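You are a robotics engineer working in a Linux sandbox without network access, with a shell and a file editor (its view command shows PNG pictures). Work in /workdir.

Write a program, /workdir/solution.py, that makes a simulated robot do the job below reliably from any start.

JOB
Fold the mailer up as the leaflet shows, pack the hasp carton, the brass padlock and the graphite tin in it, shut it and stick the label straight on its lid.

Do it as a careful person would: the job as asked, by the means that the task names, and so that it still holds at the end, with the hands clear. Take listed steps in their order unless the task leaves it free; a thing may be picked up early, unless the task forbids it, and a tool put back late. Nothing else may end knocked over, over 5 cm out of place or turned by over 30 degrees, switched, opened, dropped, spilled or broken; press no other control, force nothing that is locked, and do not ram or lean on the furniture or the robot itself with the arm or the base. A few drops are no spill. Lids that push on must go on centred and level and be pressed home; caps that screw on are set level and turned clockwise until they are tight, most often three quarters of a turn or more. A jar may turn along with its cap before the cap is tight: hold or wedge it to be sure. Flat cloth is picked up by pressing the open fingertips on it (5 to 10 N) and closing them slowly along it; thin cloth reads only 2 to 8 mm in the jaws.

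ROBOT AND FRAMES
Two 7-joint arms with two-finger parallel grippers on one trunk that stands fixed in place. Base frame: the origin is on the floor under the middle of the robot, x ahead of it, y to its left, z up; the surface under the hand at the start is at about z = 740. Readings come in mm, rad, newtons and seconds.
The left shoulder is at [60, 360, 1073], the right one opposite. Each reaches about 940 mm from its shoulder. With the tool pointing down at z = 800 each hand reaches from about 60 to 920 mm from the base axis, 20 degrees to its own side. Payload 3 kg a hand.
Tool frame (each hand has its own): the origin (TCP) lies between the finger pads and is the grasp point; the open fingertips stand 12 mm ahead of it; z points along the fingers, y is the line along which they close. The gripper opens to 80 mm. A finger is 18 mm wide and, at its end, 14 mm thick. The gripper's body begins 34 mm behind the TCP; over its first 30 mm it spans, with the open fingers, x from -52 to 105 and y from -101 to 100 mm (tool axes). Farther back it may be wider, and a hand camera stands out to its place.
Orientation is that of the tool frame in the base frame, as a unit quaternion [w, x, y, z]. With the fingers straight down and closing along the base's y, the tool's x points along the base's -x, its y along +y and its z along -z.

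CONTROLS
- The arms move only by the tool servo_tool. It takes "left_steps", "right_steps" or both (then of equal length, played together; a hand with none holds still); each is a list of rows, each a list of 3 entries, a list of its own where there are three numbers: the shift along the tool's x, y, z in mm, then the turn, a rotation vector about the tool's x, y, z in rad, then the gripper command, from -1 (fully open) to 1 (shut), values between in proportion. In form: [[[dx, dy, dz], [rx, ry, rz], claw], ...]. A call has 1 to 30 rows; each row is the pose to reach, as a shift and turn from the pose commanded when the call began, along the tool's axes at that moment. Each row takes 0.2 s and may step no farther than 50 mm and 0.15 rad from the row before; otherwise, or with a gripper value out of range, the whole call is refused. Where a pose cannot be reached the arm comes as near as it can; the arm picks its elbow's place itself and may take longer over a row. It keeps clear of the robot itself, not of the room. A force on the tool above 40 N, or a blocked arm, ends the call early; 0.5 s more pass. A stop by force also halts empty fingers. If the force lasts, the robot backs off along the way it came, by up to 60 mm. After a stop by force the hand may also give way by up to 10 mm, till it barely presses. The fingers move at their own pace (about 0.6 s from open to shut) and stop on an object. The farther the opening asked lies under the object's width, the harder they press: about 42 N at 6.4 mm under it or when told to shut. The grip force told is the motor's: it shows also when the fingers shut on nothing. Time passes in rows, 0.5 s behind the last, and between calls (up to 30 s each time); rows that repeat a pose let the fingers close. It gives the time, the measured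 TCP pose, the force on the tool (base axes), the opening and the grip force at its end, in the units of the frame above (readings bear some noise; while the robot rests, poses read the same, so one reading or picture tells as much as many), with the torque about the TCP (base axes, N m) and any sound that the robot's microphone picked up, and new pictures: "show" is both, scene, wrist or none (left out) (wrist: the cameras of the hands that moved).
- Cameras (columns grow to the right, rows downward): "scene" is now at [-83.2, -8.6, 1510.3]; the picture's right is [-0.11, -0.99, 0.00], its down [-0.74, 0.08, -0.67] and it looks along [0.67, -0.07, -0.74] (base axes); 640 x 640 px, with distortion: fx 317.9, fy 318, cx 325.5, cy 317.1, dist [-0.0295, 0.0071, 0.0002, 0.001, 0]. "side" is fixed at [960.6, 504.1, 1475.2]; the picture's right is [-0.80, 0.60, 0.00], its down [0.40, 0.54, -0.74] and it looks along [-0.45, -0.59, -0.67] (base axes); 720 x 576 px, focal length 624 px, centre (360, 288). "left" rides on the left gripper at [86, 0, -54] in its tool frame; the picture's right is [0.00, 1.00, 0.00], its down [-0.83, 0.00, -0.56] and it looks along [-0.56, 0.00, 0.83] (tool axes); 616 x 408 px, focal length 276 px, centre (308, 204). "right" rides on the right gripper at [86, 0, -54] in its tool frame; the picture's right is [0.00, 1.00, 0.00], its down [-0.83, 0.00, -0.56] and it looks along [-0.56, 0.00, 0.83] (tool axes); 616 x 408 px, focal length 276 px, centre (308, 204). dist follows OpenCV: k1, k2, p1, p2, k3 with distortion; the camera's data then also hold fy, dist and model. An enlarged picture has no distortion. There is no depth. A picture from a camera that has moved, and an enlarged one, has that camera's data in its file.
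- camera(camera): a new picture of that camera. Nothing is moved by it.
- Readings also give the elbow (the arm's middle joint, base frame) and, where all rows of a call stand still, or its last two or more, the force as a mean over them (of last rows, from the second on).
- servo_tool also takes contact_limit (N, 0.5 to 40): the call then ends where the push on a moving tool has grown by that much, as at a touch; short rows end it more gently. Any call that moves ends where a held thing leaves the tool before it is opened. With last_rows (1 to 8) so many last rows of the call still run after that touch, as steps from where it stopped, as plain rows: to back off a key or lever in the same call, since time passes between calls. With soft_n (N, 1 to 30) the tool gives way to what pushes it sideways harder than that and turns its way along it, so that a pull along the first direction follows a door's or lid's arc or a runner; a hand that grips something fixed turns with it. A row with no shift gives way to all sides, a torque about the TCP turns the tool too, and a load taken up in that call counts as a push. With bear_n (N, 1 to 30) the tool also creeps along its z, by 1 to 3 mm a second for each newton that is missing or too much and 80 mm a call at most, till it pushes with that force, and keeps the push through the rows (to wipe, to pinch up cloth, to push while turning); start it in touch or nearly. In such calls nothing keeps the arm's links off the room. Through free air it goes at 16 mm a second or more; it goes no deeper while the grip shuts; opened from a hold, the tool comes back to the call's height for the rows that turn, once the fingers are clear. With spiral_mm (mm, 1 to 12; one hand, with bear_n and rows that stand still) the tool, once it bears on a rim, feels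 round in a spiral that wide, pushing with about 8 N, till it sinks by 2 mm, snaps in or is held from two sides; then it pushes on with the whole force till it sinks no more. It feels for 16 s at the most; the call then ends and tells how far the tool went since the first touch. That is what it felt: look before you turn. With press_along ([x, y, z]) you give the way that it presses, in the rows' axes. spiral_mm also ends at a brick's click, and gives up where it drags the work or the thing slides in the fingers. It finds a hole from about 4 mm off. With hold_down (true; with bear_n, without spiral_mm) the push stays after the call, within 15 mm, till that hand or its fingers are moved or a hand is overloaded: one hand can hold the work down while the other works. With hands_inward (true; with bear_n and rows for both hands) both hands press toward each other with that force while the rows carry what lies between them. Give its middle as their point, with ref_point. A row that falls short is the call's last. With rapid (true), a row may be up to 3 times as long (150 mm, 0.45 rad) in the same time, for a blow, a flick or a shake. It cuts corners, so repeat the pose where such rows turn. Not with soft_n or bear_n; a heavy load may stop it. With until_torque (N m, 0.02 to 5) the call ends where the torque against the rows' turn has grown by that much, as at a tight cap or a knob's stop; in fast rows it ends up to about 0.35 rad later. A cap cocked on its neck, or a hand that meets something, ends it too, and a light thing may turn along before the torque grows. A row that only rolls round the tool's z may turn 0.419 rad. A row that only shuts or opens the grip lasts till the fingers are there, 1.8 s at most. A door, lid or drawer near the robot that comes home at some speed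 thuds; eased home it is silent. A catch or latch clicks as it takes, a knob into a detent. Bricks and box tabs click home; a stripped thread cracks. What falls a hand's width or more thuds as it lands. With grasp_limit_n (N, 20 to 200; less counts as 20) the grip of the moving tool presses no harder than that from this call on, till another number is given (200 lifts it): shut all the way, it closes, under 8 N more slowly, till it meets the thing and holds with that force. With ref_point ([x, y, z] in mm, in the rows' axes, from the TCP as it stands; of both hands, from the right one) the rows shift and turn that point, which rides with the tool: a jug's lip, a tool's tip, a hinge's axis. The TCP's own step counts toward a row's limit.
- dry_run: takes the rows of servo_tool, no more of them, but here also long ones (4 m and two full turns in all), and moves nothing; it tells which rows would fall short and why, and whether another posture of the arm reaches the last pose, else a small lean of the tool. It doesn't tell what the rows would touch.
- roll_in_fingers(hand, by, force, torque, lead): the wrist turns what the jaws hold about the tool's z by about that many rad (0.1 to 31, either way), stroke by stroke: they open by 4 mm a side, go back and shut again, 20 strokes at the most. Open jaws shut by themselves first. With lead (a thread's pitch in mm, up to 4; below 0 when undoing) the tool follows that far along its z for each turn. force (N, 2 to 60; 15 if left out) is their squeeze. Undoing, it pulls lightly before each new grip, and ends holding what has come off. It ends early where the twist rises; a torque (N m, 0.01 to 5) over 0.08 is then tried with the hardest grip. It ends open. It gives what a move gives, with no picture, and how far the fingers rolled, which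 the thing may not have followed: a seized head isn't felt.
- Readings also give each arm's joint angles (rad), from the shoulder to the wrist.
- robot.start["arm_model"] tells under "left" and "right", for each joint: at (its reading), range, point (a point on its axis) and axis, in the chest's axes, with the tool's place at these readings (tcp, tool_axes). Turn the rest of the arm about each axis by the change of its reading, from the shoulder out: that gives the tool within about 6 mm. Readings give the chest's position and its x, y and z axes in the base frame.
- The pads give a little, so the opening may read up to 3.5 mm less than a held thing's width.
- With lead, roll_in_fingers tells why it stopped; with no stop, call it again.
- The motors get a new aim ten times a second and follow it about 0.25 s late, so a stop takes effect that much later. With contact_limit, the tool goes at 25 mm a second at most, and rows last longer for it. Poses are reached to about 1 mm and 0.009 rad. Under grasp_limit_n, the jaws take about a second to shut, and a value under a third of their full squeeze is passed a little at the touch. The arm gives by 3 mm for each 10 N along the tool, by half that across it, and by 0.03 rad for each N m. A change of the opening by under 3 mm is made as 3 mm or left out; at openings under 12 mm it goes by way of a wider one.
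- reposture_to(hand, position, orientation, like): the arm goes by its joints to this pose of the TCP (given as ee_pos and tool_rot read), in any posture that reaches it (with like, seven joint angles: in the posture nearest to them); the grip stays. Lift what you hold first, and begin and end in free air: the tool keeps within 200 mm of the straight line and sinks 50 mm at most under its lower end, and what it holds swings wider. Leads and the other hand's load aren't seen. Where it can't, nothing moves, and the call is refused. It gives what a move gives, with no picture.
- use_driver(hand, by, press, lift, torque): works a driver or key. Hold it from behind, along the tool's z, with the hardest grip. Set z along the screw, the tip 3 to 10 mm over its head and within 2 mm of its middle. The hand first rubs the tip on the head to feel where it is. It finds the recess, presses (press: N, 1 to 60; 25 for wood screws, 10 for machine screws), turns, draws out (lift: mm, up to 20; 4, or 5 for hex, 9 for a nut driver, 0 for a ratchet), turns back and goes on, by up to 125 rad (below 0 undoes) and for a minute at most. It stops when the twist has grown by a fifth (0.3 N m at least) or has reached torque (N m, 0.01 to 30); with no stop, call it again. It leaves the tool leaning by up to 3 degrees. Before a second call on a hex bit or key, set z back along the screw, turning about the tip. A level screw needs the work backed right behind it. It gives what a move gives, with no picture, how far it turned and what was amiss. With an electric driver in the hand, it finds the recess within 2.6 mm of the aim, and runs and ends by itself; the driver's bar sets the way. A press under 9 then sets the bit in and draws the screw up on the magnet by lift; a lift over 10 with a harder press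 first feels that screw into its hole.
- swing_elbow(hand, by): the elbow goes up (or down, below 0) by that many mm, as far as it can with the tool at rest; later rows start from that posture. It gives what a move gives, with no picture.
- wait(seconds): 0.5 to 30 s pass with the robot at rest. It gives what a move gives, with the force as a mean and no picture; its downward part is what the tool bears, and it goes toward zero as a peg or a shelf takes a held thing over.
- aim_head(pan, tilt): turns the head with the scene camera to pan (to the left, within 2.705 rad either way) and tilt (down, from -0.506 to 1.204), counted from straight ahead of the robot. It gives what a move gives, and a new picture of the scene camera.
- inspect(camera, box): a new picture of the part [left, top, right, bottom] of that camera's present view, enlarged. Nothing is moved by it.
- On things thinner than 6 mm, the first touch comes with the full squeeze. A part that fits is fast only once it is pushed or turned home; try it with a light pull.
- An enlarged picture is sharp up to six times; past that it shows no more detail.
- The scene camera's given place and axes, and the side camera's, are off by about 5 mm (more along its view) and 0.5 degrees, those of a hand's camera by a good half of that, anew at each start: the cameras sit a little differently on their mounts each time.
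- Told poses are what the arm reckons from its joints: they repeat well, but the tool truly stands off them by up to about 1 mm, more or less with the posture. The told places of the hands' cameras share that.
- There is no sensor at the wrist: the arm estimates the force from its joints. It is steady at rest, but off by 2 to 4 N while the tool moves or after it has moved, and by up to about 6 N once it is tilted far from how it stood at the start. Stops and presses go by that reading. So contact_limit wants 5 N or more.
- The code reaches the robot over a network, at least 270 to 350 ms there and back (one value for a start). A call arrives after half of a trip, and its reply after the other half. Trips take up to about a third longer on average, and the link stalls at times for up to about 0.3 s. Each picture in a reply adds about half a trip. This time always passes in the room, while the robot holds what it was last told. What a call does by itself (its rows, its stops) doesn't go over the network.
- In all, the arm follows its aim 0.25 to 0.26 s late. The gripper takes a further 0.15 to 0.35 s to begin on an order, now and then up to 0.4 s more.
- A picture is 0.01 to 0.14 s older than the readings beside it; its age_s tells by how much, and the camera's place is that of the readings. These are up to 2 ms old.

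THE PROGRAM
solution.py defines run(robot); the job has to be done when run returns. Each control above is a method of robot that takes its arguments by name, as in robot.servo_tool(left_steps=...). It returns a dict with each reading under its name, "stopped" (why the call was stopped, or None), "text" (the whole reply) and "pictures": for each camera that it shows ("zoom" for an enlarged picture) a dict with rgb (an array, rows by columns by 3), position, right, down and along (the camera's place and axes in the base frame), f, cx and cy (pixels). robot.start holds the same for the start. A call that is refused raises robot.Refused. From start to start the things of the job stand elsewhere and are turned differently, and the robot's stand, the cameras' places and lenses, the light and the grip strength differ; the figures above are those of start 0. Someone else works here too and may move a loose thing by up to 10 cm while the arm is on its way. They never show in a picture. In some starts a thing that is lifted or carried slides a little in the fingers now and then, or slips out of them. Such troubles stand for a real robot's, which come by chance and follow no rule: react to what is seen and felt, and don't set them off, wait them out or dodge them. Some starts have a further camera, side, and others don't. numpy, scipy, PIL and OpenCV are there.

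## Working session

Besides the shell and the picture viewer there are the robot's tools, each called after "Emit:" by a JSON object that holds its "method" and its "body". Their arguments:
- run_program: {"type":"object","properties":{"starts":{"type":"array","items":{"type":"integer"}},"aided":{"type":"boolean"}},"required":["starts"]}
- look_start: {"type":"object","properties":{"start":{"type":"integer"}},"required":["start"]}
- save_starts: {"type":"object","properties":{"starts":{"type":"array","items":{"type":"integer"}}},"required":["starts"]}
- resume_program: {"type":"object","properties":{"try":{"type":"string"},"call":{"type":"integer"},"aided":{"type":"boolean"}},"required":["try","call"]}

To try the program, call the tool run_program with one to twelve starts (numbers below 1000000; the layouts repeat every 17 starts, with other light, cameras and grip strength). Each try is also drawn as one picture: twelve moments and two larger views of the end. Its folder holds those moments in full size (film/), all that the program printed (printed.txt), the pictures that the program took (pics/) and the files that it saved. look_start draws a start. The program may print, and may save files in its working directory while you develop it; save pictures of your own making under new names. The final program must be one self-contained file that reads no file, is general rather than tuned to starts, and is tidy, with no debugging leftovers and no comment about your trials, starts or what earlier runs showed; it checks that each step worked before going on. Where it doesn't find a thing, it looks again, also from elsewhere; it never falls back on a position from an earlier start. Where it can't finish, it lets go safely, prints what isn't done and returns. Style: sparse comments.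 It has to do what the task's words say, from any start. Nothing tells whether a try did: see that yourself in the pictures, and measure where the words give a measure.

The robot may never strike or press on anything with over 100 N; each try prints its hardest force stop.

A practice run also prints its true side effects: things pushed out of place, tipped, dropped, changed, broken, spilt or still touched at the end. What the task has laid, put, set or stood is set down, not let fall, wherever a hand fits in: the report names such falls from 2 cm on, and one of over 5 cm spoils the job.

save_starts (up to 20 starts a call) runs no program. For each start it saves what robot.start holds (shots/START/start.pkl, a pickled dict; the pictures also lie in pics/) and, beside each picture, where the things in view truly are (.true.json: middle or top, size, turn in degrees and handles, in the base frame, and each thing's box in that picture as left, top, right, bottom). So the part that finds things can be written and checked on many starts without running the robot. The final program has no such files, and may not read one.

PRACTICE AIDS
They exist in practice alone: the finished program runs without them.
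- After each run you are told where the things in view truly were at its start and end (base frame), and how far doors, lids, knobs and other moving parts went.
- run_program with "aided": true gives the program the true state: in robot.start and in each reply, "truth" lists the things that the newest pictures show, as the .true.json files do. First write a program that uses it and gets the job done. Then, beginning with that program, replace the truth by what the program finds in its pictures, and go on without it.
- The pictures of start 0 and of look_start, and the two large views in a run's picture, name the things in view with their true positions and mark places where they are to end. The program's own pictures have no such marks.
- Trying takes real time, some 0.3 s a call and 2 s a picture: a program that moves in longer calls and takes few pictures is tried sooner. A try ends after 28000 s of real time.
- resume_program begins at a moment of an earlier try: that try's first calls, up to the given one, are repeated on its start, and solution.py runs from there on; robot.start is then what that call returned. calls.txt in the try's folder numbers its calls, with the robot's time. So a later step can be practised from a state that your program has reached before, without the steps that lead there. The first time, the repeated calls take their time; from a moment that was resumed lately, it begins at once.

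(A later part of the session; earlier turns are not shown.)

View /workdir/tmp/m0.png

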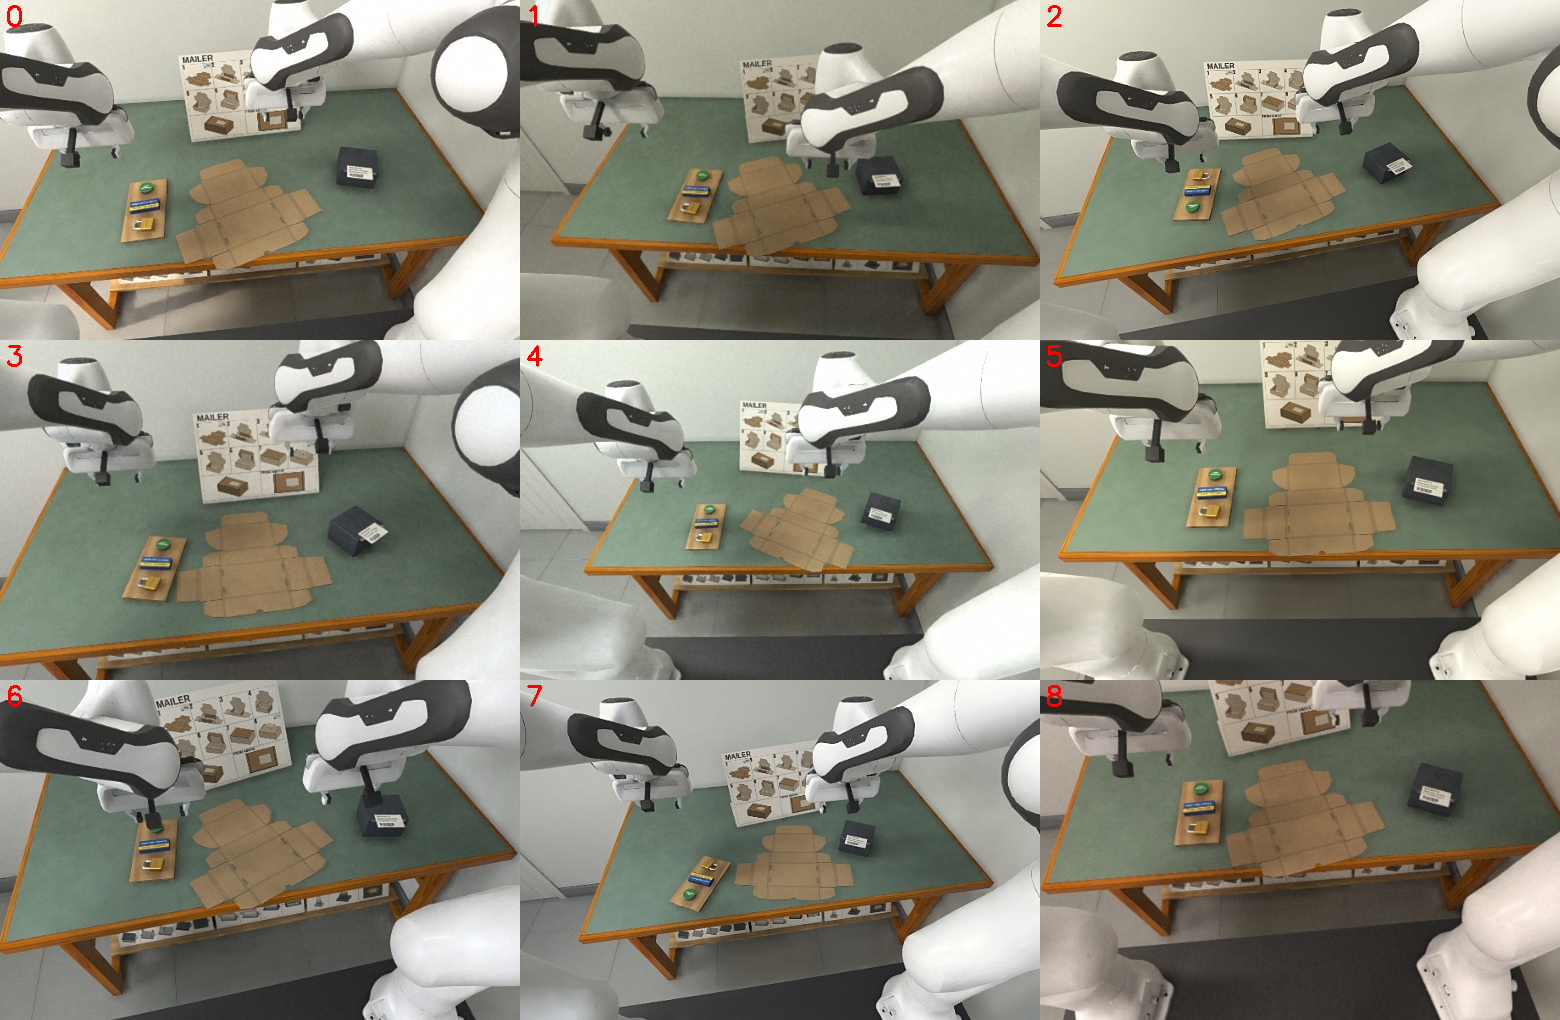

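View /workdir/tmp/m1.png

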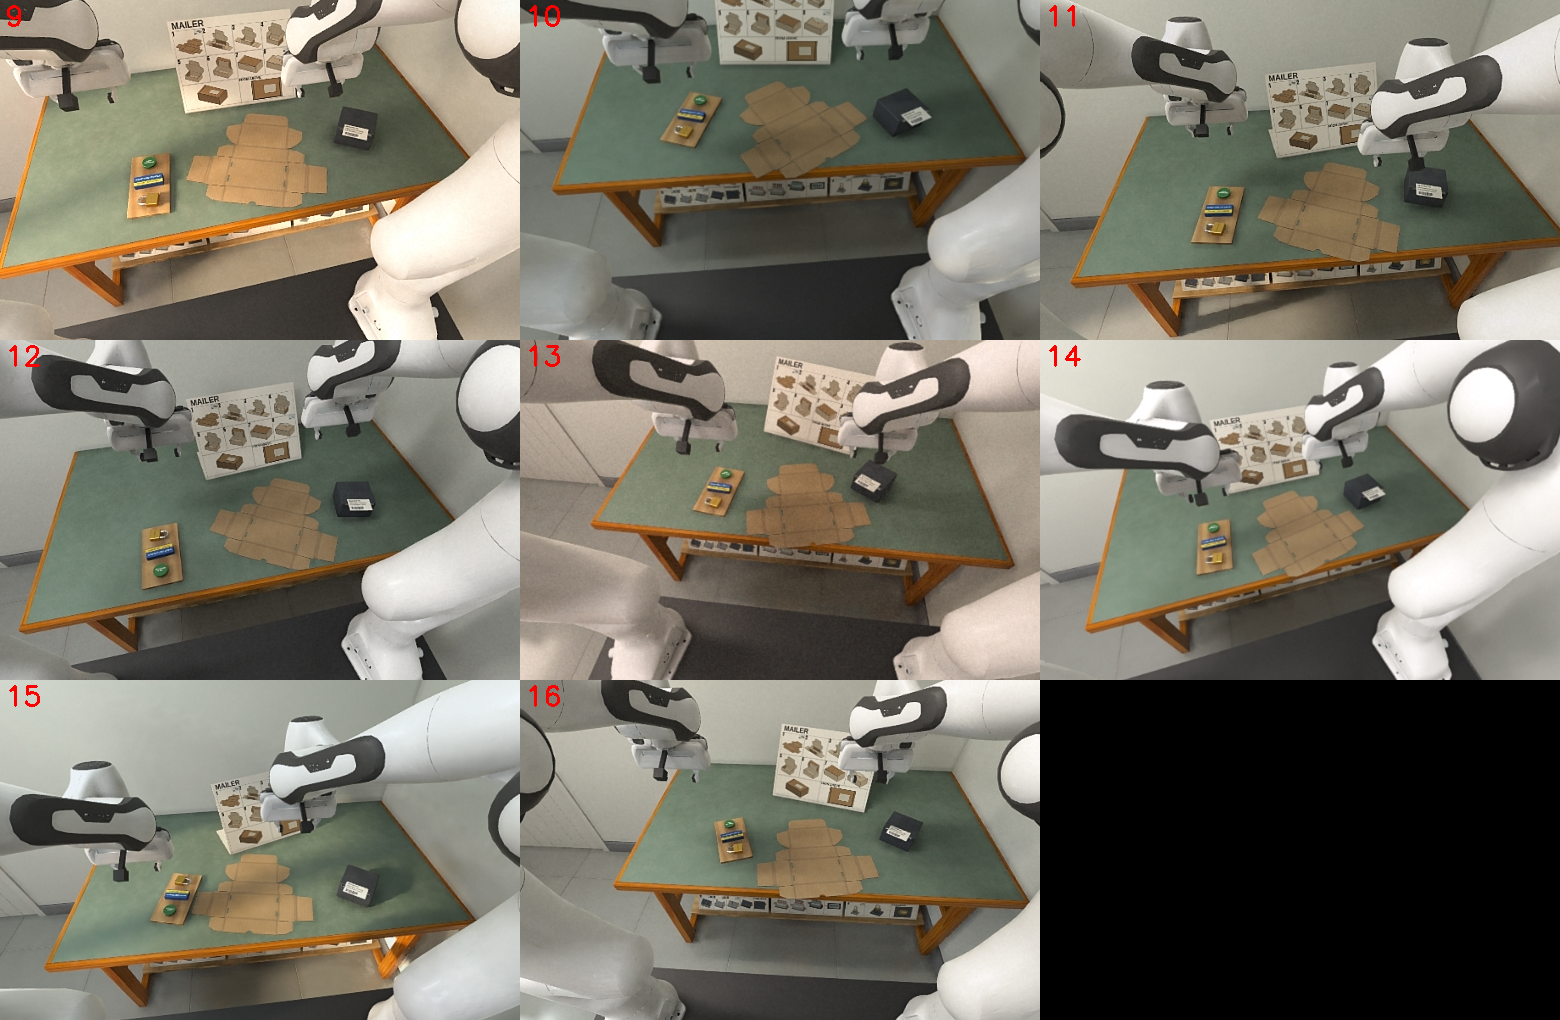

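```bash
cd /workdir; cat > lib0.py <<'EOF'
import numpy as np, cv2, json, pickle
from scipy.spatial.transform import Rotation as Rot
def qR(q): return Rot.from_quat([q[1],q[2],q[3],q[0]]).as_matrix()
DOWN=np.array([[-1.,0,0],[0,1,0],[0,0,-1]])
def save(name,p):
    cv2.imwrite(name+'.png',p['rgb'][:,:,::-1])
    pickle.dump(p,open(name+'.pkl','wb'))
class Bot:
    def __init__(s,robot):
        s.r=robot; s.last=robot.start
        s.claw={'left':-1,'right':-1}
    def pose(s,h): return np.array(s.last[h+'_ee_pos']),qR(s.last[h+'_tool_rot'])
    def go(s,h,p,R=None,claw=None,**kw):
        p0,R0=s.pose(h)
        if R is None: R=R0
        if claw is not None: s.claw[h]=claw
        d=R0.T@(np.array(p,float)-p0); w=Rot.from_matrix(R0.T@R).as_rotvec()
        n=int(max(2,np.ceil(np.linalg.norm(d)/35),np.ceil(np.linalg.norm(w)/0.14)))
        rows=[[list(d*(i+1)/n),list(w*(i+1)/n),s.claw[h]] for i in range(n)]
        s.last=s.r.servo_tool(**{h+'_steps':rows},**kw)
        return s.last
EOF
cat lib0.py > solution.py; cat >> solution.py <<'EOF'
def run(robot):
    b=Bot(robot)
    print(json.dumps(robot.start.get('truth')))
    r=b.go('right',[450,-450,1050])
    print(r['text'])
    r=b.go('left',[450,450,1050])
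    r=robot.camera(camera='scene'); save('scene',r['pictures']['scene'])
    print(r['text'])
    r=robot.inspect(camera='scene',box=[235,180,365,280]); save('leaf',r['pictures']['zoom'])
    print({k:v for k,v in r['pictures']['zoom'].items() if k!='rgb'}, r['pictures']['zoom']['rgb'].shape)
    r=robot.inspect(camera='scene',box=[230,280,390,410]); save('blank',r['pictures']['zoom'])
    print(json.dumps(r.get('truth')))
    R=Rot.from_rotvec([0,-0.35,0]).as_matrix()@DOWN
    r=b.go('right',[650,0,1000],R,show='both'); save('w0',r['pictures']['right'])
    for i,box in enumerate([[150,30,460,330],[150,30,310,190],[300,30,460,190],[150,170,310,330],[300,170,460,330]]):
        r=robot.inspect(camera='right',box=box); save(f'wz{i}',r['pictures']['zoom'])
    R=Rot.from_rotvec([0,0.45,0]).as_matrix()@DOWN
    r=b.go('right',[520,-10,1000],R,show='both'); save('w1',r['pictures']['right'])
    r=robot.inspect(camera='right',box=[60,0,560,408]); save('w1z',r['pictures']['zoom'])
    print(json.dumps(r.get('truth')))
EOF
```

```text
(no output)
```

Emit:
{"method": "run_program", "body": {"starts": [0], "aided": true}}

```text
start 0: the program ran to its end; ended at 16 s after 13 calls; force stops 0; side effects: none; picture: runs/002_start0/film.png
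truly, at the start (base frame, mm): mailer middle [459.0, -24.0, 741.0], turned -71.0 degrees; hasp carton middle [544.0, 293.0, 757.0], turned -84.0 degrees; mailer inside top [462.0, -23.0, 743.0], turned -71.0 degrees; brass padlock middle [475.0, 290.0, 757.0], turned -3.0 degrees; graphite tin middle [616.0, 297.0, 757.0], turned -87.0 degrees; label middle [560.0, -371.0, 816.0], turned -105.0 degrees; mailer right back ear middle [576.0, -105.0, 741.0], turned to 0.0 degrees (shut 90.0, open 0.0); mailer right lid wing middle [653.0, -66.0, 741.0], turned to 0.0 degrees (shut 90.0, open 0.0); order board middle [544.0, 293.0, 744.0], turned -87.0 degrees; mailer right wall top middle [509.0, -170.0, 741.0], turned to 0.0 degrees (shut 90.0, open 0.0); mailer right outer wall middle [499.0, -140.0, 741.0], turned to -0.0 degrees (shut 90.0, open 0.0); mailer right inner wall middle [519.0, -200.0, 741.0], turned to 0.0 degrees (shut 90.0, open 0.0); mailer back wall middle [540.0, 4.0, 741.0], turned to -0.0 degrees (shut 90.0, open 0.0); mailer lid middle [619.0, 31.0, 741.0], turned to -0.0 degrees (shut 90.0, open 0.0); mailer right front ear middle [416.0, -160.0, 741.0], turned to -0.0 degrees (shut 90.0, open 0.0); mailer tuck flap middle [695.0, 57.0, 741.0], turned to -0.0 degrees (shut 90.0, open 0.0)
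truly, at the end (base frame, mm): mailer middle [459.0, -24.0, 741.0], turned -71.0 degrees; hasp carton middle [544.0, 293.0, 757.0], turned -84.0 degrees; mailer inside top [462.0, -23.0, 743.0], turned -71.0 degrees; brass padlock middle [475.0, 290.0, 757.0], turned -3.0 degrees; graphite tin middle [616.0, 297.0, 757.0], turned -87.0 degrees; label middle [560.0, -371.0, 816.0], turned -105.0 degrees; mailer back wall middle [540.0, 4.0, 741.0], turned to -0.0 degrees (shut 90.0, open 0.0); mailer lid middle [619.0, 31.0, 741.0], turned to -0.0 degrees (shut 90.0, open 0.0); mailer right back ear middle [576.0, -105.0, 741.0], turned to 0.0 degrees (shut 90.0, open 0.0); mailer left back ear middle [501.0, 112.0, 741.0], turned to 0.0 degrees (shut 90.0, open 0.0); mailer right outer wall middle [499.0, -140.0, 741.0], turned to -0.0 degrees (shut 90.0, open 0.0); mailer right lid wing middle [653.0, -66.0, 741.0], turned to 0.0 degrees (shut 90.0, open 0.0); mailer left outer wall middle [419.0, 92.0, 741.0], turned to -0.0 degrees (shut 90.0, open 0.0); mailer front wall middle [378.0, -52.0, 741.0], turned to 0.0 degrees (shut 90.0, open 0.0); mailer left lid wing middle [586.0, 129.0, 741.0], turned to 0.0 degrees (shut 90.0, open 0.0); mailer right wall top middle [509.0, -170.0, 741.0], turned to 0.0 degrees (shut 90.0, open 0.0)
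truly, parts that move: mailer right back ear turns from 90 (shut) to 0 (open) degrees: 0 at the start, 0 to 0 on the way, 0 at the end; mailer right lid wing turns from 90 (shut) to 0 (open) degrees: 0 at the start, 0 to 0 on the way, 0 at the end; mailer right wall top turns from 90 (shut) to 0 (open) degrees: 0 at the start, 0 to 0 on the way, 0 at the end; mailer right outer wall turns from 90 (shut) to 0 (open) degrees: -0 at the start, -0 to -0 on the way, -0 at the end; mailer right inner wall turns from 90 (shut) to 0 (open) degrees: 0 at the start, 0 to 0 on the way, 0 at the end; mailer back wall turns from 90 (shut) to 0 (open) degrees: -0 at the start, -0 to -0 on the way, -0 at the end; mailer lid turns from 90 (shut) to 0 (open) degrees: -0 at the start, -0 to -0 on the way, -0 at the end; mailer right front ear turns from 90 (shut) to 0 (open) degrees: -0 at the start, -0 to -0 on the way, -0 at the end
 [749.0, 765.0]}, {"name": "mailer inside", "top": [462.0, -23.0, 743.0], "size": [142.0, 86.0], "yaw": -71.0}, {"name": "brass padlock", "centre": [475.0, 290.0, 757.0], "size": [40.0, 62.0, 16.0], "yaw": -3.0, "tilt": 0, "foot_top_z": [749.0, 765.0]}, {"name": "graphite tin", "centre": [616.0, 297.0, 757.0], "size": [44.0, 44.0, 16.0], "yaw": -87.0, "tilt": 0, "foot_top_z": [749.0, 765.0]}, {"name": "label", "centre": [560.0, -371.0, 816.0], "size": [76.0, 50.0, 0.0], "yaw": -105.0, "tilt": 0, "foot_top_z": [815.0, 816.0]}, {"name": "mailer back wall", "centre": [540.0, 4.0, 741.0], "moves": "turns", "axis": [0.33, -0.95, 0.0], "pivot": [512.0, -6.0, 741.0], "now": -0.0, "shut_open": [90.0, 0.0]}, {"name": "mailer lid", "centre": [619.0, 31.0, 741.0], "moves": "turns", "axis": [0.33, -0.95, 0.0], "pivot": [567.0, 13.0, 741.0], "now": -0.0, "shut_open": [90.0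, 0.0]}, {"name": "mailer right back ear", "centre": [576.0, -105.0, 741.0], "handles": [[578.0, -125.0, 741.0]], "moves": "turns", "axis": [-0.95, -0.33, 0.0], "pivot": [569.0, -81.0, 741.0], "now": 0.0, "shut_open": [90.0, 0.0]}, {"name": "mailer left back ear", "centre": [501.0, 112.0, 741.0], "handles": [[491.0, 129.0, 741.0]], "moves": "turns", "axis": [0.95, 0.33, 0.0], "pivot": [511.0, 89.0, 741.0], "now": 0.0, "shut_open": [90.0, 0.0]}, {"name": "mailer right outer wall", "centre": [499.0, -140.0, 741.0], "moves": "turns", "axis": [-0.95, -0.33, 0.0], "pivot": [489.0, -112.0, 741.0], "now": -0.0, "shut_open": [90.0, 0.0]}, {"name": "mailer right lid wing", "centre": [653.0, -66.0, 741.0], "handles": [[671.0, -81.0, 741.0]], "moves": "turns", "axis": [-0.95, -0.33, 0.0], "pivot": [644.0, -47.0, 741.0], "now": 0.0, "shut_open": [90.0, 0.0]}, {"name": "mailer left outer wall", "centre": [419.0, 92.0, 741.0], "moves": "turns", "axis": [0.95, 0.33, 0.0], "pivot": [428.0, 64.0, 741.0], "now": -0.0, "shut_open": [90.0, 0.0]}, {"name": "mailer front wall", "centre": [378.0, -52.0, 741.0], "moves": "turns", "axis": [-0.33, 0.95, 0.0], "pivot": [405.0, -42.0, 741.0], "now": 0.0, "shut_open": [90.0, 0.0]}, {"name": "mailer left lid wing", "centre": [586.0, 129.0, 741.0], "handles": [[591.0, 152.0, 741.0]], "moves": "turns", "axis": [0.95, 0.33, 0.0], "pivot": [591.0, 108.0, 741.0], "now": 0.0, "shut_open": [90.0, 0.0]}, {"name": "mailer right wall top", "centre": [509.0, -170.0, 741.0], "moves": "turns", "axis": [-0.95, -0.33, 0.0], "pivot": [508.0, -167.0, 741.0], "now": 0.0, "shut_open": [90.0, 0.0]}]
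```

```bash
cd /workdir; ls runs runs/002_start0 runs/002_start0/*/; cat runs/002_start0/calls.txt; cut -c1-600 runs/002_start0/printed.txt | head -70
```

```text
runs:
002_start0

runs/002_start0:
blank.pkl
blank.png
calls.txt
film
film.png
leaf.pkl
leaf.png
pics
printed.txt
scene.pkl
scene.png
solution.py
w0.pkl
w0.png
w1.pkl
w1.png
w1z.pkl
w1z.png
wz0.pkl
wz0.png
wz1.pkl
wz1.png
wz2.pkl
wz2.png
wz3.pkl
wz3.png
wz4.pkl
wz4.png

runs/002_start0/film/:
00_0s.png
01_0s.png
02_5s.png
03_5s.png
04_5s.png
05_10s.png
06_10s.png
07_15s.png
08_15s.png
09_15s.png
10_16s.png
11_16s.png

runs/002_start0/pics/:
000_left.json
000_left.png
000_right.json
000_right.png
000_scene.json
000_scene.png
000_side.json
000_side.png
003_scene.json
003_scene.png
004_zoom.json
004_zoom.png
005_zoom.json
005_zoom.png
006_right.json
006_right.png
006_scene.json
006_scene.png
007_zoom.json
007_zoom.png
008_zoom.json
008_zoom.png
009_zoom.json
009_zoom.png
010_zoom.json
010_zoom.png
011_zoom.json
011_zoom.png
012_right.json
012_right.png
012_scene.json
012_scene.png
013_zoom.json
013_zoom.png
1 2.9 s servo_tool
2 4.6 s servo_tool
3 4.9 s camera
4 5.4 s inspect
5 5.9 s inspect
6 9.9 s servo_tool
7 10.6 s inspect
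8 11.1 s inspect
9 11.7 s inspect
10 12.2 s inspect
11 12.8 s inspect
12 15.0 s servo_tool
13 15.7 s inspect
[{"name": "mailer", "centre": [459.0, -24.0, 741.0], "size": [186.0, 113.0, 3.0], "yaw": -71.0, "tilt": 0, "foot_top_z": [740.0, 743.0]}, {"name": "hasp carton", "centre": [544.0, 293.0, 757.0], "size": [85.0, 36.0, 16.0], "yaw": -84.0, "tilt": 0, "foot_top_z": [749.0, 765.0]}, {"name": "mailer inside", "top": [462.0, -23.0, 743.0], "size": [142.0, 86.0], "yaw": -71.0}, {"name": "brass padlock", "centre": [475.0, 290.0, 757.0], "size": [40.0, 62.0, 16.0], "yaw": -3.0, "tilt": 0, "foot_top_z": [749.0, 765.0]}, {"name": "graphite tin", "centre": [616.0, 297.0, 757.0], "size": [44.0, 44.0, 16.0],
t: 2.9
left_ee_pos: [490.0, 326.0, 1023.0]
left_tool_rot: [0.0, 0.0, 1.0, 0.0]
left_ft_force: [0.3, 1.0, 0.0]
left_wrist_torque: [-0.12, 0.09, 0.04]
left_gripper_width: 80.1
left_grip_force: 0.1
left_joint angles: [-0.007, -0.291, 0.086, 2.519, 0.031, 0.913, 0.056]
left_elbow: [48.0, 352.8, 1399.0]
right_ee_pos: [449.6, -450.1, 1050.1]
right_tool_rot: [0.001, 0.0, 1.0, 0.002]
right_ft_force: [3.0, 0.2, 0.9]
right_wrist_torque: [-0.18, 0.35, -0.07]
right_gripper_width: 80.1
right_grip_force: 0.1
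right_joint angles: [-0.007, -0.438, -0.213, 2.567, -0.103, 1.004, -0.145]
right_elbow: [-1.0, -377.0, 1393.0]
right joints allow a turn about the tool's z of: [3.142, -4.189]
chest position: [0.3, 0.2, 1073.1]
chest axes: [[1.0, -0.0001, -0.0001], [0.0001, 1.0, -0.0001], [0.0001, 0.0001, 1.0]]
head pan, tilt: [-0.106, 0.836]
taken
{'position': array([ -83.2,   -8.6, 1510.3]), 'right': array([-0.1067, -0.9943,  0.    ]), 'down': array([-0.738 ,  0.0792, -0.6702]), 'along': array([ 0.6663, -0.0715, -0.7422]), 'f': 1553.4, 'cx': 446.2, 'cy': 748.1, 'age_s': 0.017} (640, 640, 3)
[{"name": "mailer", "centre": [459.0, -24.0, 741.0], "size": [186.0, 113.0, 3.0], "yaw": -71.0, "tilt": 0, "foot_top_z": [740.0, 743.0]}, {"name": "hasp carton", "centre": [544.0, 293.0, 757.0], "size": [85.0, 36.0, 16.0], "yaw": -84.0, "tilt": 0, "foot_top_z": [749.0, 765.0]}, {"name": "mailer inside", "top": [462.0, -23.0, 743.0], "size": [142.0, 86.0], "yaw": -71.0}, {"name": "brass padlock", "centre": [475.0, 290.0, 757.0], "size": [40.0, 62.0, 16.0], "yaw": -3.0, "tilt": 0, "foot_top_z": [749.0, 765.0]}, {"name": "graphite tin", "centre": [616.0, 297.0, 757.0], "size": [44.0, 44.0, 16.0],
[{"name": "mailer", "centre": [459.0, -24.0, 741.0], "size": [186.0, 113.0, 3.0], "yaw": -71.0, "tilt": 0, "foot_top_z": [740.0, 743.0]}, {"name": "hasp carton", "centre": [544.0, 293.0, 757.0], "size": [85.0, 36.0, 16.0], "yaw": -84.0, "tilt": 0, "foot_top_z": [749.0, 765.0]}, {"name": "mailer inside", "top": [462.0, -23.0, 743.0], "size": [142.0, 86.0], "yaw": -71.0}, {"name": "brass padlock", "centre": [475.0, 290.0, 757.0], "size": [40.0, 62.0, 16.0], "yaw": -3.0, "tilt": 0, "foot_top_z": [749.0, 765.0]}, {"name": "graphite tin", "centre": [616.0, 297.0, 757.0], "size": [44.0, 44.0, 16.0],
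```

View /workdir/runs/002_start0/leaf.png

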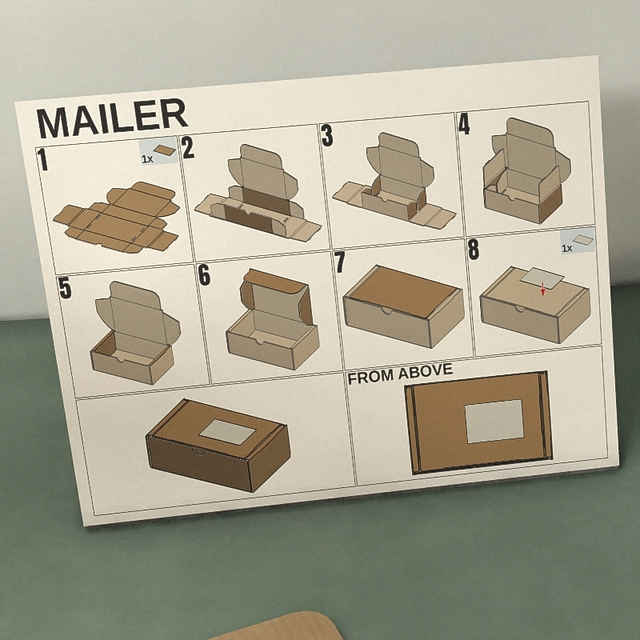

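View /workdir/runs/002_start0/wz0.png

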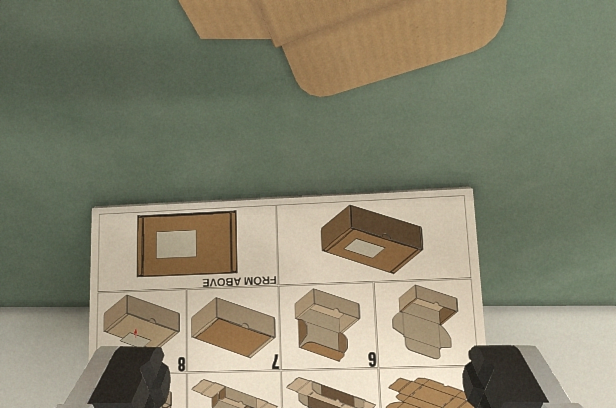

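View /workdir/runs/002_start0/w1z.png

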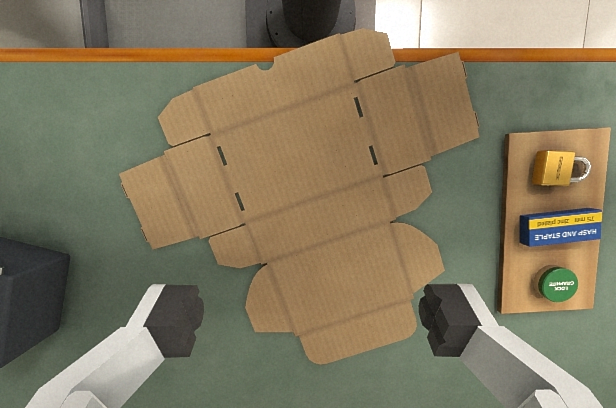

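```bash
cd /workdir; cat lib0.py > solution.py; cat >> solution.py <<'EOF'
def proj(p,P):
    d=np.array(P)-p['position']; z=d@p['along']
    return np.array([p['cx']+p['f']*(d@p['right'])/z,p['cy']+p['f']*(d@p['down'])/z])
def run(robot):
    b=Bot(robot)
    T={t['name']:t for t in robot.start['truth']}
    m=np.array(T['mailer']['centre'])
    r=b.go('left',[450,500,1050])
    r=b.go('right',[450,-500,1050])
    r=robot.camera(camera='scene'); save('scene',r['pictures']['scene'])
    c=proj(r['pictures']['scene'],m+[370,0,100])
    r=robot.inspect(camera='scene',box=[int(c[0]-90),int(c[1]-80),int(c[0]+90),int(c[1]+80)]); save('leaf',r['pictures']['zoom'])
    if abs(m[0]-459)<2 and abs(m[1]+24)<2:
        R=Rot.from_rotvec([0,-0.45,0]).as_matrix()@DOWN
        r=b.go('right',[700,0,1000],R,show='both'); save('w0',r['pictures']['right'])
        R=Rot.from_rotvec([0,-1.0,0]).as_matrix()@DOWN
        r=b.go('right',[680,0,1050],R,show='both'); save('w0',r['pictures']['right'])
        for i,box in enumerate([[150,0,460,200],[180,20,310,110],[300,20,430,110],[180,90,310,180],[300,90,430,180],[180,160,310,250],[300,160,430,250]]):
            r=robot.inspect(camera='right',box=box); save(f'wz{i}',r['pictures']['zoom'])
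EOF
```

```text
(no output)
```

Emit:
{"method": "run_program", "body": {"starts": [0,1,2,3,4,5], "aided": true}}

```text
start 0: the program ran to its end; ended at 16 s after 13 calls; force stops 0; side effects: none; picture: runs/003_start0/film.png
truly, at the start (base frame, mm): mailer middle [459.0, -24.0, 741.0], turned -71.0 degrees; hasp carton middle [544.0, 293.0, 757.0], turned -84.0 degrees; mailer inside top [462.0, -23.0, 743.0], turned -71.0 degrees; brass padlock middle [475.0, 290.0, 757.0], turned -3.0 degrees; graphite tin middle [616.0, 297.0, 757.0], turned -87.0 degrees; label middle [560.0, -371.0, 816.0], turned -105.0 degrees; mailer right back ear middle [576.0, -105.0, 741.0], turned to 0.0 degrees (shut 90.0, open 0.0); mailer right lid wing middle [653.0, -66.0, 741.0], turned to 0.0 degrees (shut 90.0, open 0.0); order board middle [544.0, 293.0, 744.0], turned -87.0 degrees; mailer right wall top middle [509.0, -170.0, 741.0], turned to 0.0 degrees (shut 90.0, open 0.0); mailer right outer wall middle [499.0, -140.0, 741.0], turned to -0.0 degrees (shut 90.0, open 0.0); mailer right inner wall middle [519.0, -200.0, 741.0], turned to 0.0 degrees (shut 90.0, open 0.0); mailer back wall middle [540.0, 4.0, 741.0], turned to -0.0 degrees (shut 90.0, open 0.0); mailer lid middle [619.0, 31.0, 741.0], turned to -0.0 degrees (shut 90.0, open 0.0); mailer right front ear middle [416.0, -160.0, 741.0], turned to -0.0 degrees (shut 90.0, open 0.0); mailer tuck flap middle [695.0, 57.0, 741.0], turned to -0.0 degrees (shut 90.0, open 0.0)
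truly, at the end (base frame, mm): mailer middle [459.0, -24.0, 741.0], turned -71.0 degrees; hasp carton middle [544.0, 293.0, 757.0], turned -84.0 degrees; mailer inside top [462.0, -23.0, 743.0], turned -71.0 degrees; brass padlock middle [475.0, 290.0, 757.0], turned -3.0 degrees; graphite tin middle [616.0, 297.0, 757.0], turned -87.0 degrees; label middle [560.0, -371.0, 816.0], turned -105.0 degrees; mailer tuck flap middle [695.0, 57.0, 741.0], turned to -0.0 degrees (shut 90.0, open 0.0); mailer lid middle [619.0, 31.0, 741.0], turned to -0.0 degrees (shut 90.0, open 0.0); mailer right lid wing middle [653.0, -66.0, 741.0], turned to 0.0 degrees (shut 90.0, open 0.0); mailer back wall middle [540.0, 4.0, 741.0], turned to -0.0 degrees (shut 90.0, open 0.0); mailer right back ear middle [576.0, -105.0, 741.0], turned to 0.0 degrees (shut 90.0, open 0.0); mailer left lid wing middle [586.0, 129.0, 741.0], turned to 0.0 degrees (shut 90.0, open 0.0); mailer leaflet middle [959.0, -35.0, 873.0], turned -86.0 degrees; mailer left back ear middle [501.0, 112.0, 741.0], turned to 0.0 degrees (shut 90.0, open 0.0); order board middle [544.0, 293.0, 744.0], turned -87.0 degrees; mailer right outer wall middle [499.0, -140.0, 741.0], turned to -0.0 degrees (shut 90.0, open 0.0)
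truly, parts that move: mailer right back ear turns from 90 (shut) to 0 (open) degrees: 0 at the start, 0 to 0 on the way, 0 at the end; mailer right lid wing turns from 90 (shut) to 0 (open) degrees: 0 at the start, 0 to 0 on the way, 0 at the end; mailer right wall top turns from 90 (shut) to 0 (open) degrees: 0 at the start, 0 to 0 on the way, 0 at the end; mailer right outer wall turns from 90 (shut) to 0 (open) degrees: -0 at the start, -0 to -0 on the way, -0 at the end; mailer right inner wall turns from 90 (shut) to 0 (open) degrees: 0 at the start, 0 to 0 on the way, 0 at the end; mailer back wall turns from 90 (shut) to 0 (open) degrees: -0 at the start, -0 to -0 on the way, -0 at the end; mailer lid turns from 90 (shut) to 0 (open) degrees: -0 at the start, -0 to -0 on the way, -0 at the end; mailer right front ear turns from 90 (shut) to 0 (open) degrees: -0 at the start, -0 to -0 on the way, -0 at the end

start 1: the program ran to its end; ended at 6 s after 4 calls; force stops 0; side effects: none; picture: runs/003_start1/film.png
truly, at the start (base frame, mm): mailer middle [511.0, 39.0, 741.0], turned -67.0 degrees; hasp carton middle [586.0, 331.0, 757.0], turned -91.0 degrees; mailer inside top [515.0, 41.0, 743.0], turned -67.0 degrees; brass padlock middle [516.0, 336.0, 757.0], turned -10.0 degrees; graphite tin middle [658.0, 326.0, 757.0], turned -94.0 degrees; label middle [607.0, -278.0, 816.0], turned -83.0 degrees; mailer right front ear middle [480.0, -99.0, 741.0], turned to -0.0 degrees (shut 90.0, open 0.0); mailer right outer wall middle [560.0, -73.0, 741.0], turned to -0.0 degrees (shut 90.0, open 0.0); mailer front wall middle [433.0, 6.0, 741.0], turned to 0.0 degrees (shut 90.0, open 0.0); mailer right wall top middle [573.0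, -103.0, 741.0], turned to 0.0 degrees (shut 90.0, open 0.0); mailer right inner wall middle [585.0, -132.0, 741.0], turned to 0.0 degrees (shut 90.0, open 0.0); mailer right back ear middle [634.0, -33.0, 741.0], turned to 0.0 degrees (shut 90.0, open 0.0); mailer back wall middle [590.0, 73.0, 741.0], turned to -0.0 degrees (shut 90.0, open 0.0); mailer left front ear middle [389.0, 112.0, 741.0], turned to -0.0 degrees (shut 90.0, open 0.0); mailer left outer wall middle [463.0, 152.0, 741.0], turned to -0.0 degrees (shut 90.0, open 0.0); label feeder middle [665.0, -270.0, 777.0], turned -83.0 degrees
truly, at the end (base frame, mm): mailer middle [511.0, 39.0, 741.0], turned -67.0 degrees; hasp carton middle [586.0, 331.0, 757.0], turned -91.0 degrees; mailer inside top [515.0, 41.0, 743.0], turned -67.0 degrees; brass padlock middle [516.0, 336.0, 757.0], turned -10.0 degrees; graphite tin middle [658.0, 326.0, 757.0], turned -94.0 degrees; label middle [607.0, -278.0, 816.0], turned -83.0 degrees; order board middle [586.0, 331.0, 744.0], turned -94.0 degrees; label feeder middle [665.0, -270.0, 777.0], turned -83.0 degrees; mailer left inner wall middle [438.0, 211.0, 741.0], turned to 0.0 degrees (shut 90.0, open 0.0); mailer left wall top middle [450.0, 182.0, 741.0], turned to 0.0 degrees (shut 90.0, open 0.0)
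truly, parts that move: mailer right front ear turns from 90 (shut) to 0 (open) degrees: -0 at the start, -0 to -0 on the way, -0 at the end; mailer right outer wall turns from 90 (shut) to 0 (open) degrees: -0 at the start, -0 to -0 on the way, -0 at the end; mailer front wall turns from 90 (shut) to 0 (open) degrees: 0 at the start, 0 to 0 on the way, 0 at the end; mailer right wall top turns from 90 (shut) to 0 (open) degrees: 0 at the start, 0 to 0 on the way, 0 at the end; mailer right inner wall turns from 90 (shut) to 0 (open) degrees: 0 at the start, 0 to 0 on the way, 0 at the end; mailer right back ear turns from 90 (shut) to 0 (open) degrees: 0 at the start, 0 to 0 on the way, 0 at the end; mailer back wall turns from 90 (shut) to 0 (open) degrees: -0 at the start, -0 to -0 on the way, -0 at the end; mailer left front ear turns from 90 (shut) to 0 (open) degrees: -0 at the start, -0 to -0 on the way, -0 at the end

start 2: the program ran to its end; ended at 6 s after 4 calls; force stops 0; side effects: none; picture: runs/003_start2/film.png
truly, at the start (base frame, mm): mailer middle [496.0, -60.0, 741.0], turned -76.0 degrees; hasp carton middle [592.0, 235.0, 757.0], turned 83.0 degrees; mailer inside top [500.0, -59.0, 743.0], turned -76.0 degrees; brass padlock middle [661.0, 222.0, 757.0], turned 164.0 degrees; graphite tin middle [521.0, 247.0, 757.0], turned 80.0 degrees; label middle [518.0, -470.0, 816.0], turned -71.0 degrees; order board middle [592.0, 235.0, 744.0], turned 80.0 degrees; mailer left inner wall middle [451.0, 121.0, 741.0], turned to 0.0 degrees (shut 90.0, open 0.0); mailer left wall top middle [459.0, 90.0, 741.0], turned to 0.0 degrees (shut 90.0, open 0.0); mailer left back ear middle [550.0, 71.0, 741.0], turned to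 0.0 degrees (shut 90.0, open 0.0); mailer left outer wall middle [467.0, 58.0, 741.0], turned to -0.0 degrees (shut 90.0, open 0.0); mailer right wall top middle [534.0, -211.0, 741.0], turned to 0.0 degrees (shut 90.0, open 0.0); mailer right outer wall middle [526.0, -179.0, 741.0], turned to -0.0 degrees (shut 90.0, open 0.0); mailer right inner wall middle [542.0, -241.0, 741.0], turned to 0.0 degrees (shut 90.0, open 0.0); mailer right front ear middle [443.0, -192.0, 741.0], turned to -0.0 degrees (shut 90.0, open 0.0); mailer left lid wing middle [636.0, 81.0, 741.0], turned to 0.0 degrees (shut 90.0, open 0.0)
truly, at the end (base frame, mm): mailer middle [496.0, -60.0, 741.0], turned -76.0 degrees; hasp carton middle [592.0, 235.0, 757.0], turned 83.0 degrees; mailer inside top [500.0, -59.0, 743.0], turned -76.0 degrees; brass padlock middle [661.0, 222.0, 757.0], turned 164.0 degrees; graphite tin middle [521.0, 247.0, 757.0], turned 80.0 degrees; label middle [518.0, -470.0, 816.0], turned -71.0 degrees; label feeder middle [573.0, -451.0, 777.0], turned -71.0 degrees; mailer right inner wall middle [542.0, -241.0, 741.0], turned to 0.0 degrees (shut 90.0, open 0.0); order board middle [592.0, 235.0, 744.0], turned 80.0 degrees; mailer right wall top middle [534.0, -211.0, 741.0], turned to 0.0 degrees (shut 90.0, open 0.0); mailer right front ear middle [443.0, -192.0, 741.0], turned to -0.0 degrees (shut 90.0, open 0.0)
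truly, parts that move: mailer left inner wall turns from 90 (shut) to 0 (open) degrees: 0 at the start, 0 to 0 on the way, 0 at the end; mailer left wall top turns from 90 (shut) to 0 (open) degrees: 0 at the start, 0 to 0 on the way, 0 at the end; mailer left back ear turns from 90 (shut) to 0 (open) degrees: 0 at the start, 0 to 0 on the way, 0 at the end; mailer left outer wall turns from 90 (shut) to 0 (open) degrees: -0 at the start, -0 to -0 on the way, -0 at the end; mailer right wall top turns from 90 (shut) to 0 (open) degrees: 0 at the start, 0 to 0 on the way, 0 at the end; mailer right outer wall turns from 90 (shut) to 0 (open) degrees: -0 at the start, -0 to -0 on the way, -0 at the end; mailer right inner wall turns from 90 (shut) to 0 (open) degrees: 0 at the start, 0 to 0 on the way, 0 at the end; mailer right front ear turns from 90 (shut) to 0 (open) degrees: -0 at the start, -0 to -0 on the way, -0 at the end

start 3: the program ran to its end; ended at 7 s after 4 calls; force stops 0; side effects: none; picture: runs/003_start3/film.png
truly, at the start (base frame, mm): mailer middle [504.0, -64.0, 741.0], turned -89.0 degrees; hasp carton middle [578.0, 211.0, 757.0], turned -99.0 degrees; mailer inside top [508.0, -64.0, 743.0], turned -89.0 degrees; brass padlock middle [510.0, 227.0, 757.0], turned -18.0 degrees; graphite tin middle [648.0, 196.0, 757.0], turned -102.0 degrees; label middle [571.0, -422.0, 816.0], turned -58.0 degrees; order board middle [578.0, 211.0, 744.0], turned -102.0 degrees; mailer right back ear middle [591.0, -177.0, 741.0], turned to 0.0 degrees (shut 90.0, open 0.0); mailer right lid wing middle [677.0, -163.0, 741.0], turned to 0.0 degrees (shut 90.0, open 0.0); mailer left inner wall middle [500.0, 122.0, 741.0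], turned to 0.0 degrees (shut 90.0, open 0.0); label feeder middle [620.0, -391.0, 777.0], turned -58.0 degrees; mailer left back ear middle [586.0, 53.0, 741.0], turned to 0.0 degrees (shut 90.0, open 0.0); mailer left lid wing middle [672.0, 43.0, 741.0], turned to 0.0 degrees (shut 90.0, open 0.0); mailer left wall top middle [501.0, 91.0, 741.0], turned to 0.0 degrees (shut 90.0, open 0.0); mailer right wall top middle [508.0, -219.0, 741.0], turned to 0.0 degrees (shut 90.0, open 0.0); mailer right inner wall middle [509.0, -251.0, 741.0], turned to 0.0 degrees (shut 90.0, open 0.0)
truly, at the end (base frame, mm): mailer middle [504.0, -64.0, 741.0], turned -89.0 degrees; hasp carton middle [578.0, 211.0, 757.0], turned -99.0 degrees; mailer inside top [508.0, -64.0, 743.0], turned -89.0 degrees; brass padlock middle [510.0, 227.0, 757.0], turned -18.0 degrees; graphite tin middle [648.0, 196.0, 757.0], turned -102.0 degrees; label middle [571.0, -422.0, 816.0], turned -58.0 degrees; label feeder middle [620.0, -391.0, 777.0], turned -58.0 degrees; mailer right inner wall middle [509.0, -251.0, 741.0], turned to 0.0 degrees (shut 90.0, open 0.0); mailer right wall top middle [508.0, -219.0, 741.0], turned to 0.0 degrees (shut 90.0, open 0.0); order board middle [578.0, 211.0, 744.0], turned -102.0 degrees; mailer right outer wall middle [507.0, -187.0, 741.0], turned to -0.0 degrees (shut 90.0, open 0.0); mailer right front ear middle [423.0, -181.0, 741.0], turned to -0.0 degrees (shut 90.0, open 0.0)
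truly, parts that move: mailer right back ear turns from 90 (shut) to 0 (open) degrees: 0 at the start, 0 to 0 on the way, 0 at the end; mailer right lid wing turns from 90 (shut) to 0 (open) degrees: 0 at the start, 0 to 0 on the way, 0 at the end; mailer left inner wall turns from 90 (shut) to 0 (open) degrees: 0 at the start, 0 to 0 on the way, 0 at the end; mailer left back ear turns from 90 (shut) to 0 (open) degrees: 0 at the start, 0 to 0 on the way, 0 at the end; mailer left lid wing turns from 90 (shut) to 0 (open) degrees: 0 at the start, 0 to 0 on the way, 0 at the end; mailer left wall top turns from 90 (shut) to 0 (open) degrees: 0 at the start, 0 to 0 on the way, 0 at the end; mailer right wall top turns from 90 (shut) to 0 (open) degrees: 0 at the start, 0 to 0 on the way, 0 at the end; mailer right inner wall turns from 90 (shut) to 0 (open) degrees: 0 at the start, 0 to 0 on the way, 0 at the end

start 4: the program ran to its end; ended at 7 s after 4 calls; force stops 0; side effects: none; picture: runs/003_start4/film.png
truly, at the start (base frame, mm): mailer middle [526.0, -49.0, 741.0], turned -117.0 degrees; hasp carton middle [583.0, 289.0, 757.0], turned -86.0 degrees; mailer inside top [529.0, -51.0, 743.0], turned -117.0 degrees; brass padlock middle [513.0, 289.0, 757.0], turned -5.0 degrees; graphite tin middle [655.0, 290.0, 757.0], turned -89.0 degrees; label middle [567.0, -361.0, 816.0], turned -115.0 degrees; order board middle [583.0, 289.0, 744.0], turned -89.0 degrees; mailer right outer wall middle [470.0, -158.0, 741.0], turned to -0.0 degrees (shut 90.0, open 0.0); mailer right wall top middle [455.0, -187.0, 741.0], turned to 0.0 degrees (shut 90.0, open 0.0); mailer right back ear middle [549.0, -189.0, 741.0], turned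 to 0.0 degrees (shut 90.0, open 0.0); mailer right front ear middle [399.0, -113.0, 741.0], turned to -0.0 degrees (shut 90.0, open 0.0); mailer back wall middle [602.0, -88.0, 741.0], turned to -0.0 degrees (shut 90.0, open 0.0); mailer front wall middle [450.0, -10.0, 741.0], turned to 0.0 degrees (shut 90.0, open 0.0); mailer right inner wall middle [441.0, -215.0, 741.0], turned to 0.0 degrees (shut 90.0, open 0.0); mailer left inner wall middle [611.0, 117.0, 741.0], turned to 0.0 degrees (shut 90.0, open 0.0); mailer right lid wing middle [631.0, -218.0, 741.0], turned to 0.0 degrees (shut 90.0, open 0.0)
truly, at the end (base frame, mm): mailer middle [526.0, -49.0, 741.0], turned -117.0 degrees; hasp carton middle [583.0, 289.0, 757.0], turned -86.0 degrees; mailer inside top [529.0, -51.0, 743.0], turned -117.0 degrees; brass padlock middle [513.0, 289.0, 757.0], turned -5.0 degrees; graphite tin middle [655.0, 290.0, 757.0], turned -89.0 degrees; label middle [567.0, -361.0, 816.0], turned -115.0 degrees; label feeder middle [619.0, -386.0, 777.0], turned -115.0 degrees; order board middle [583.0, 289.0, 744.0], turned -89.0 degrees; mailer right inner wall middle [441.0, -215.0, 741.0], turned to 0.0 degrees (shut 90.0, open 0.0); mailer right wall top middle [455.0, -187.0, 741.0], turned to 0.0 degrees (shut 90.0, open 0.0); mailer right back ear middle [549.0, -189.0, 741.0], turned to 0.0 degrees (shut 90.0, open 0.0)
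truly, parts that move: mailer right outer wall turns from 90 (shut) to 0 (open) degrees: -0 at the start, -0 to -0 on the way, -0 at the end; mailer right wall top turns from 90 (shut) to 0 (open) degrees: 0 at the start, 0 to 0 on the way, 0 at the end; mailer right back ear turns from 90 (shut) to 0 (open) degrees: 0 at the start, 0 to 0 on the way, 0 at the end; mailer right front ear turns from 90 (shut) to 0 (open) degrees: -0 at the start, -0 to -0 on the way, -0 at the end; mailer back wall turns from 90 (shut) to 0 (open) degrees: -0 at the start, -0 to -0 on the way, -0 at the end; mailer front wall turns from 90 (shut) to 0 (open) degrees: 0 at the start, 0 to 0 on the way, 0 at the end; mailer right inner wall turns from 90 (shut) to 0 (open) degrees: 0 at the start, 0 to 0 on the way, 0 at the end; mailer left inner wall turns from 90 (shut) to 0 (open) degrees: 0 at the start, 0 to 0 on the way, 0 at the end

start 5: the program ran to its end; ended at 7 s after 4 calls; force stops 0; side effects: none; picture: runs/003_start5/film.png
truly, at the start (base frame, mm): mailer middle [451.0, -32.0, 741.0], turned -87.0 degrees; hasp carton middle [542.0, 285.0, 757.0], turned -86.0 degrees; mailer inside top [455.0, -32.0, 743.0], turned -87.0 degrees; brass padlock middle [472.0, 286.0, 757.0], turned -5.0 degrees; graphite tin middle [614.0, 286.0, 757.0], turned -89.0 degrees; label middle [507.0, -338.0, 816.0], turned -109.0 degrees; mailer right back ear middle [542.0, -142.0, 741.0], turned to 0.0 degrees (shut 90.0, open 0.0); mailer right lid wing middle [628.0, -125.0, 741.0], turned to 0.0 degrees (shut 90.0, open 0.0); mailer right outer wall middle [459.0, -155.0, 741.0], turned to -0.0 degrees (shut 90.0, open 0.0); mailer back wall middle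 [537.0, -27.0, 741.0], turned to -0.0 degrees (shut 90.0, open 0.0); mailer right wall top middle [461.0, -187.0, 741.0], turned to 0.0 degrees (shut 90.0, open 0.0); mailer right inner wall middle [463.0, -219.0, 741.0], turned to 0.0 degrees (shut 90.0, open 0.0); mailer lid middle [621.0, -22.0, 741.0], turned to -0.0 degrees (shut 90.0, open 0.0); order board middle [542.0, 285.0, 744.0], turned -89.0 degrees; mailer right front ear middle [374.0, -152.0, 741.0], turned to -0.0 degrees (shut 90.0, open 0.0); mailer left inner wall middle [440.0, 154.0, 741.0], turned to 0.0 degrees (shut 90.0, open 0.0)
truly, at the end (base frame, mm): mailer middle [451.0, -32.0, 741.0], turned -87.0 degrees; hasp carton middle [542.0, 285.0, 757.0], turned -86.0 degrees; mailer inside top [455.0, -32.0, 743.0], turned -87.0 degrees; brass padlock middle [472.0, 286.0, 757.0], turned -5.0 degrees; graphite tin middle [614.0, 286.0, 757.0], turned -89.0 degrees; label middle [507.0, -338.0, 816.0], turned -109.0 degrees; label feeder middle [562.0, -356.0, 777.0], turned -109.0 degrees; order board middle [542.0, 285.0, 744.0], turned -89.0 degrees; mailer right inner wall middle [463.0, -219.0, 741.0], turned to 0.0 degrees (shut 90.0, open 0.0); mailer right wall top middle [461.0, -187.0, 741.0], turned to 0.0 degrees (shut 90.0, open 0.0)
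truly, parts that move: mailer right back ear turns from 90 (shut) to 0 (open) degrees: 0 at the start, 0 to 0 on the way, 0 at the end; mailer right lid wing turns from 90 (shut) to 0 (open) degrees: 0 at the start, 0 to 0 on the way, 0 at the end; mailer right outer wall turns from 90 (shut) to 0 (open) degrees: -0 at the start, -0 to -0 on the way, -0 at the end; mailer back wall turns from 90 (shut) to 0 (open) degrees: -0 at the start, -0 to -0 on the way, -0 at the end; mailer right wall top turns from 90 (shut) to 0 (open) degrees: 0 at the start, 0 to 0 on the way, 0 at the end; mailer right inner wall turns from 90 (shut) to 0 (open) degrees: 0 at the start, 0 to 0 on the way, 0 at the end; mailer lid turns from 90 (shut) to 0 (open) degrees: -0 at the start, -0 to -0 on the way, -0 at the end; mailer right front ear turns from 90 (shut) to 0 (open) degrees: -0 at the start, -0 to -0 on the way, -0 at the end
```

```bash
cd /workdir; python3 -c "
import cv2,numpy as np
ims=[cv2.imread(f'runs/003_start{i}/leaf.png')[100:560,60:600] for i in range(6)]
cv2.imwrite('tmp/a.png',np.vstack([np.hstack(ims[:3]),np.hstack(ims[3:])]))
ims=[cv2.imread(f'runs/003_start0/wz{i}.png')[::-1,::-1] for i in range(1,7)]
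cv2.imwrite('tmp/b.png',np.vstack([np.hstack([ims[5],ims[4]]),np.hstack([ims[3],ims[2]]),np.hstack([ims[1],ims[0]])]))
"
```

```text
(no output)
```

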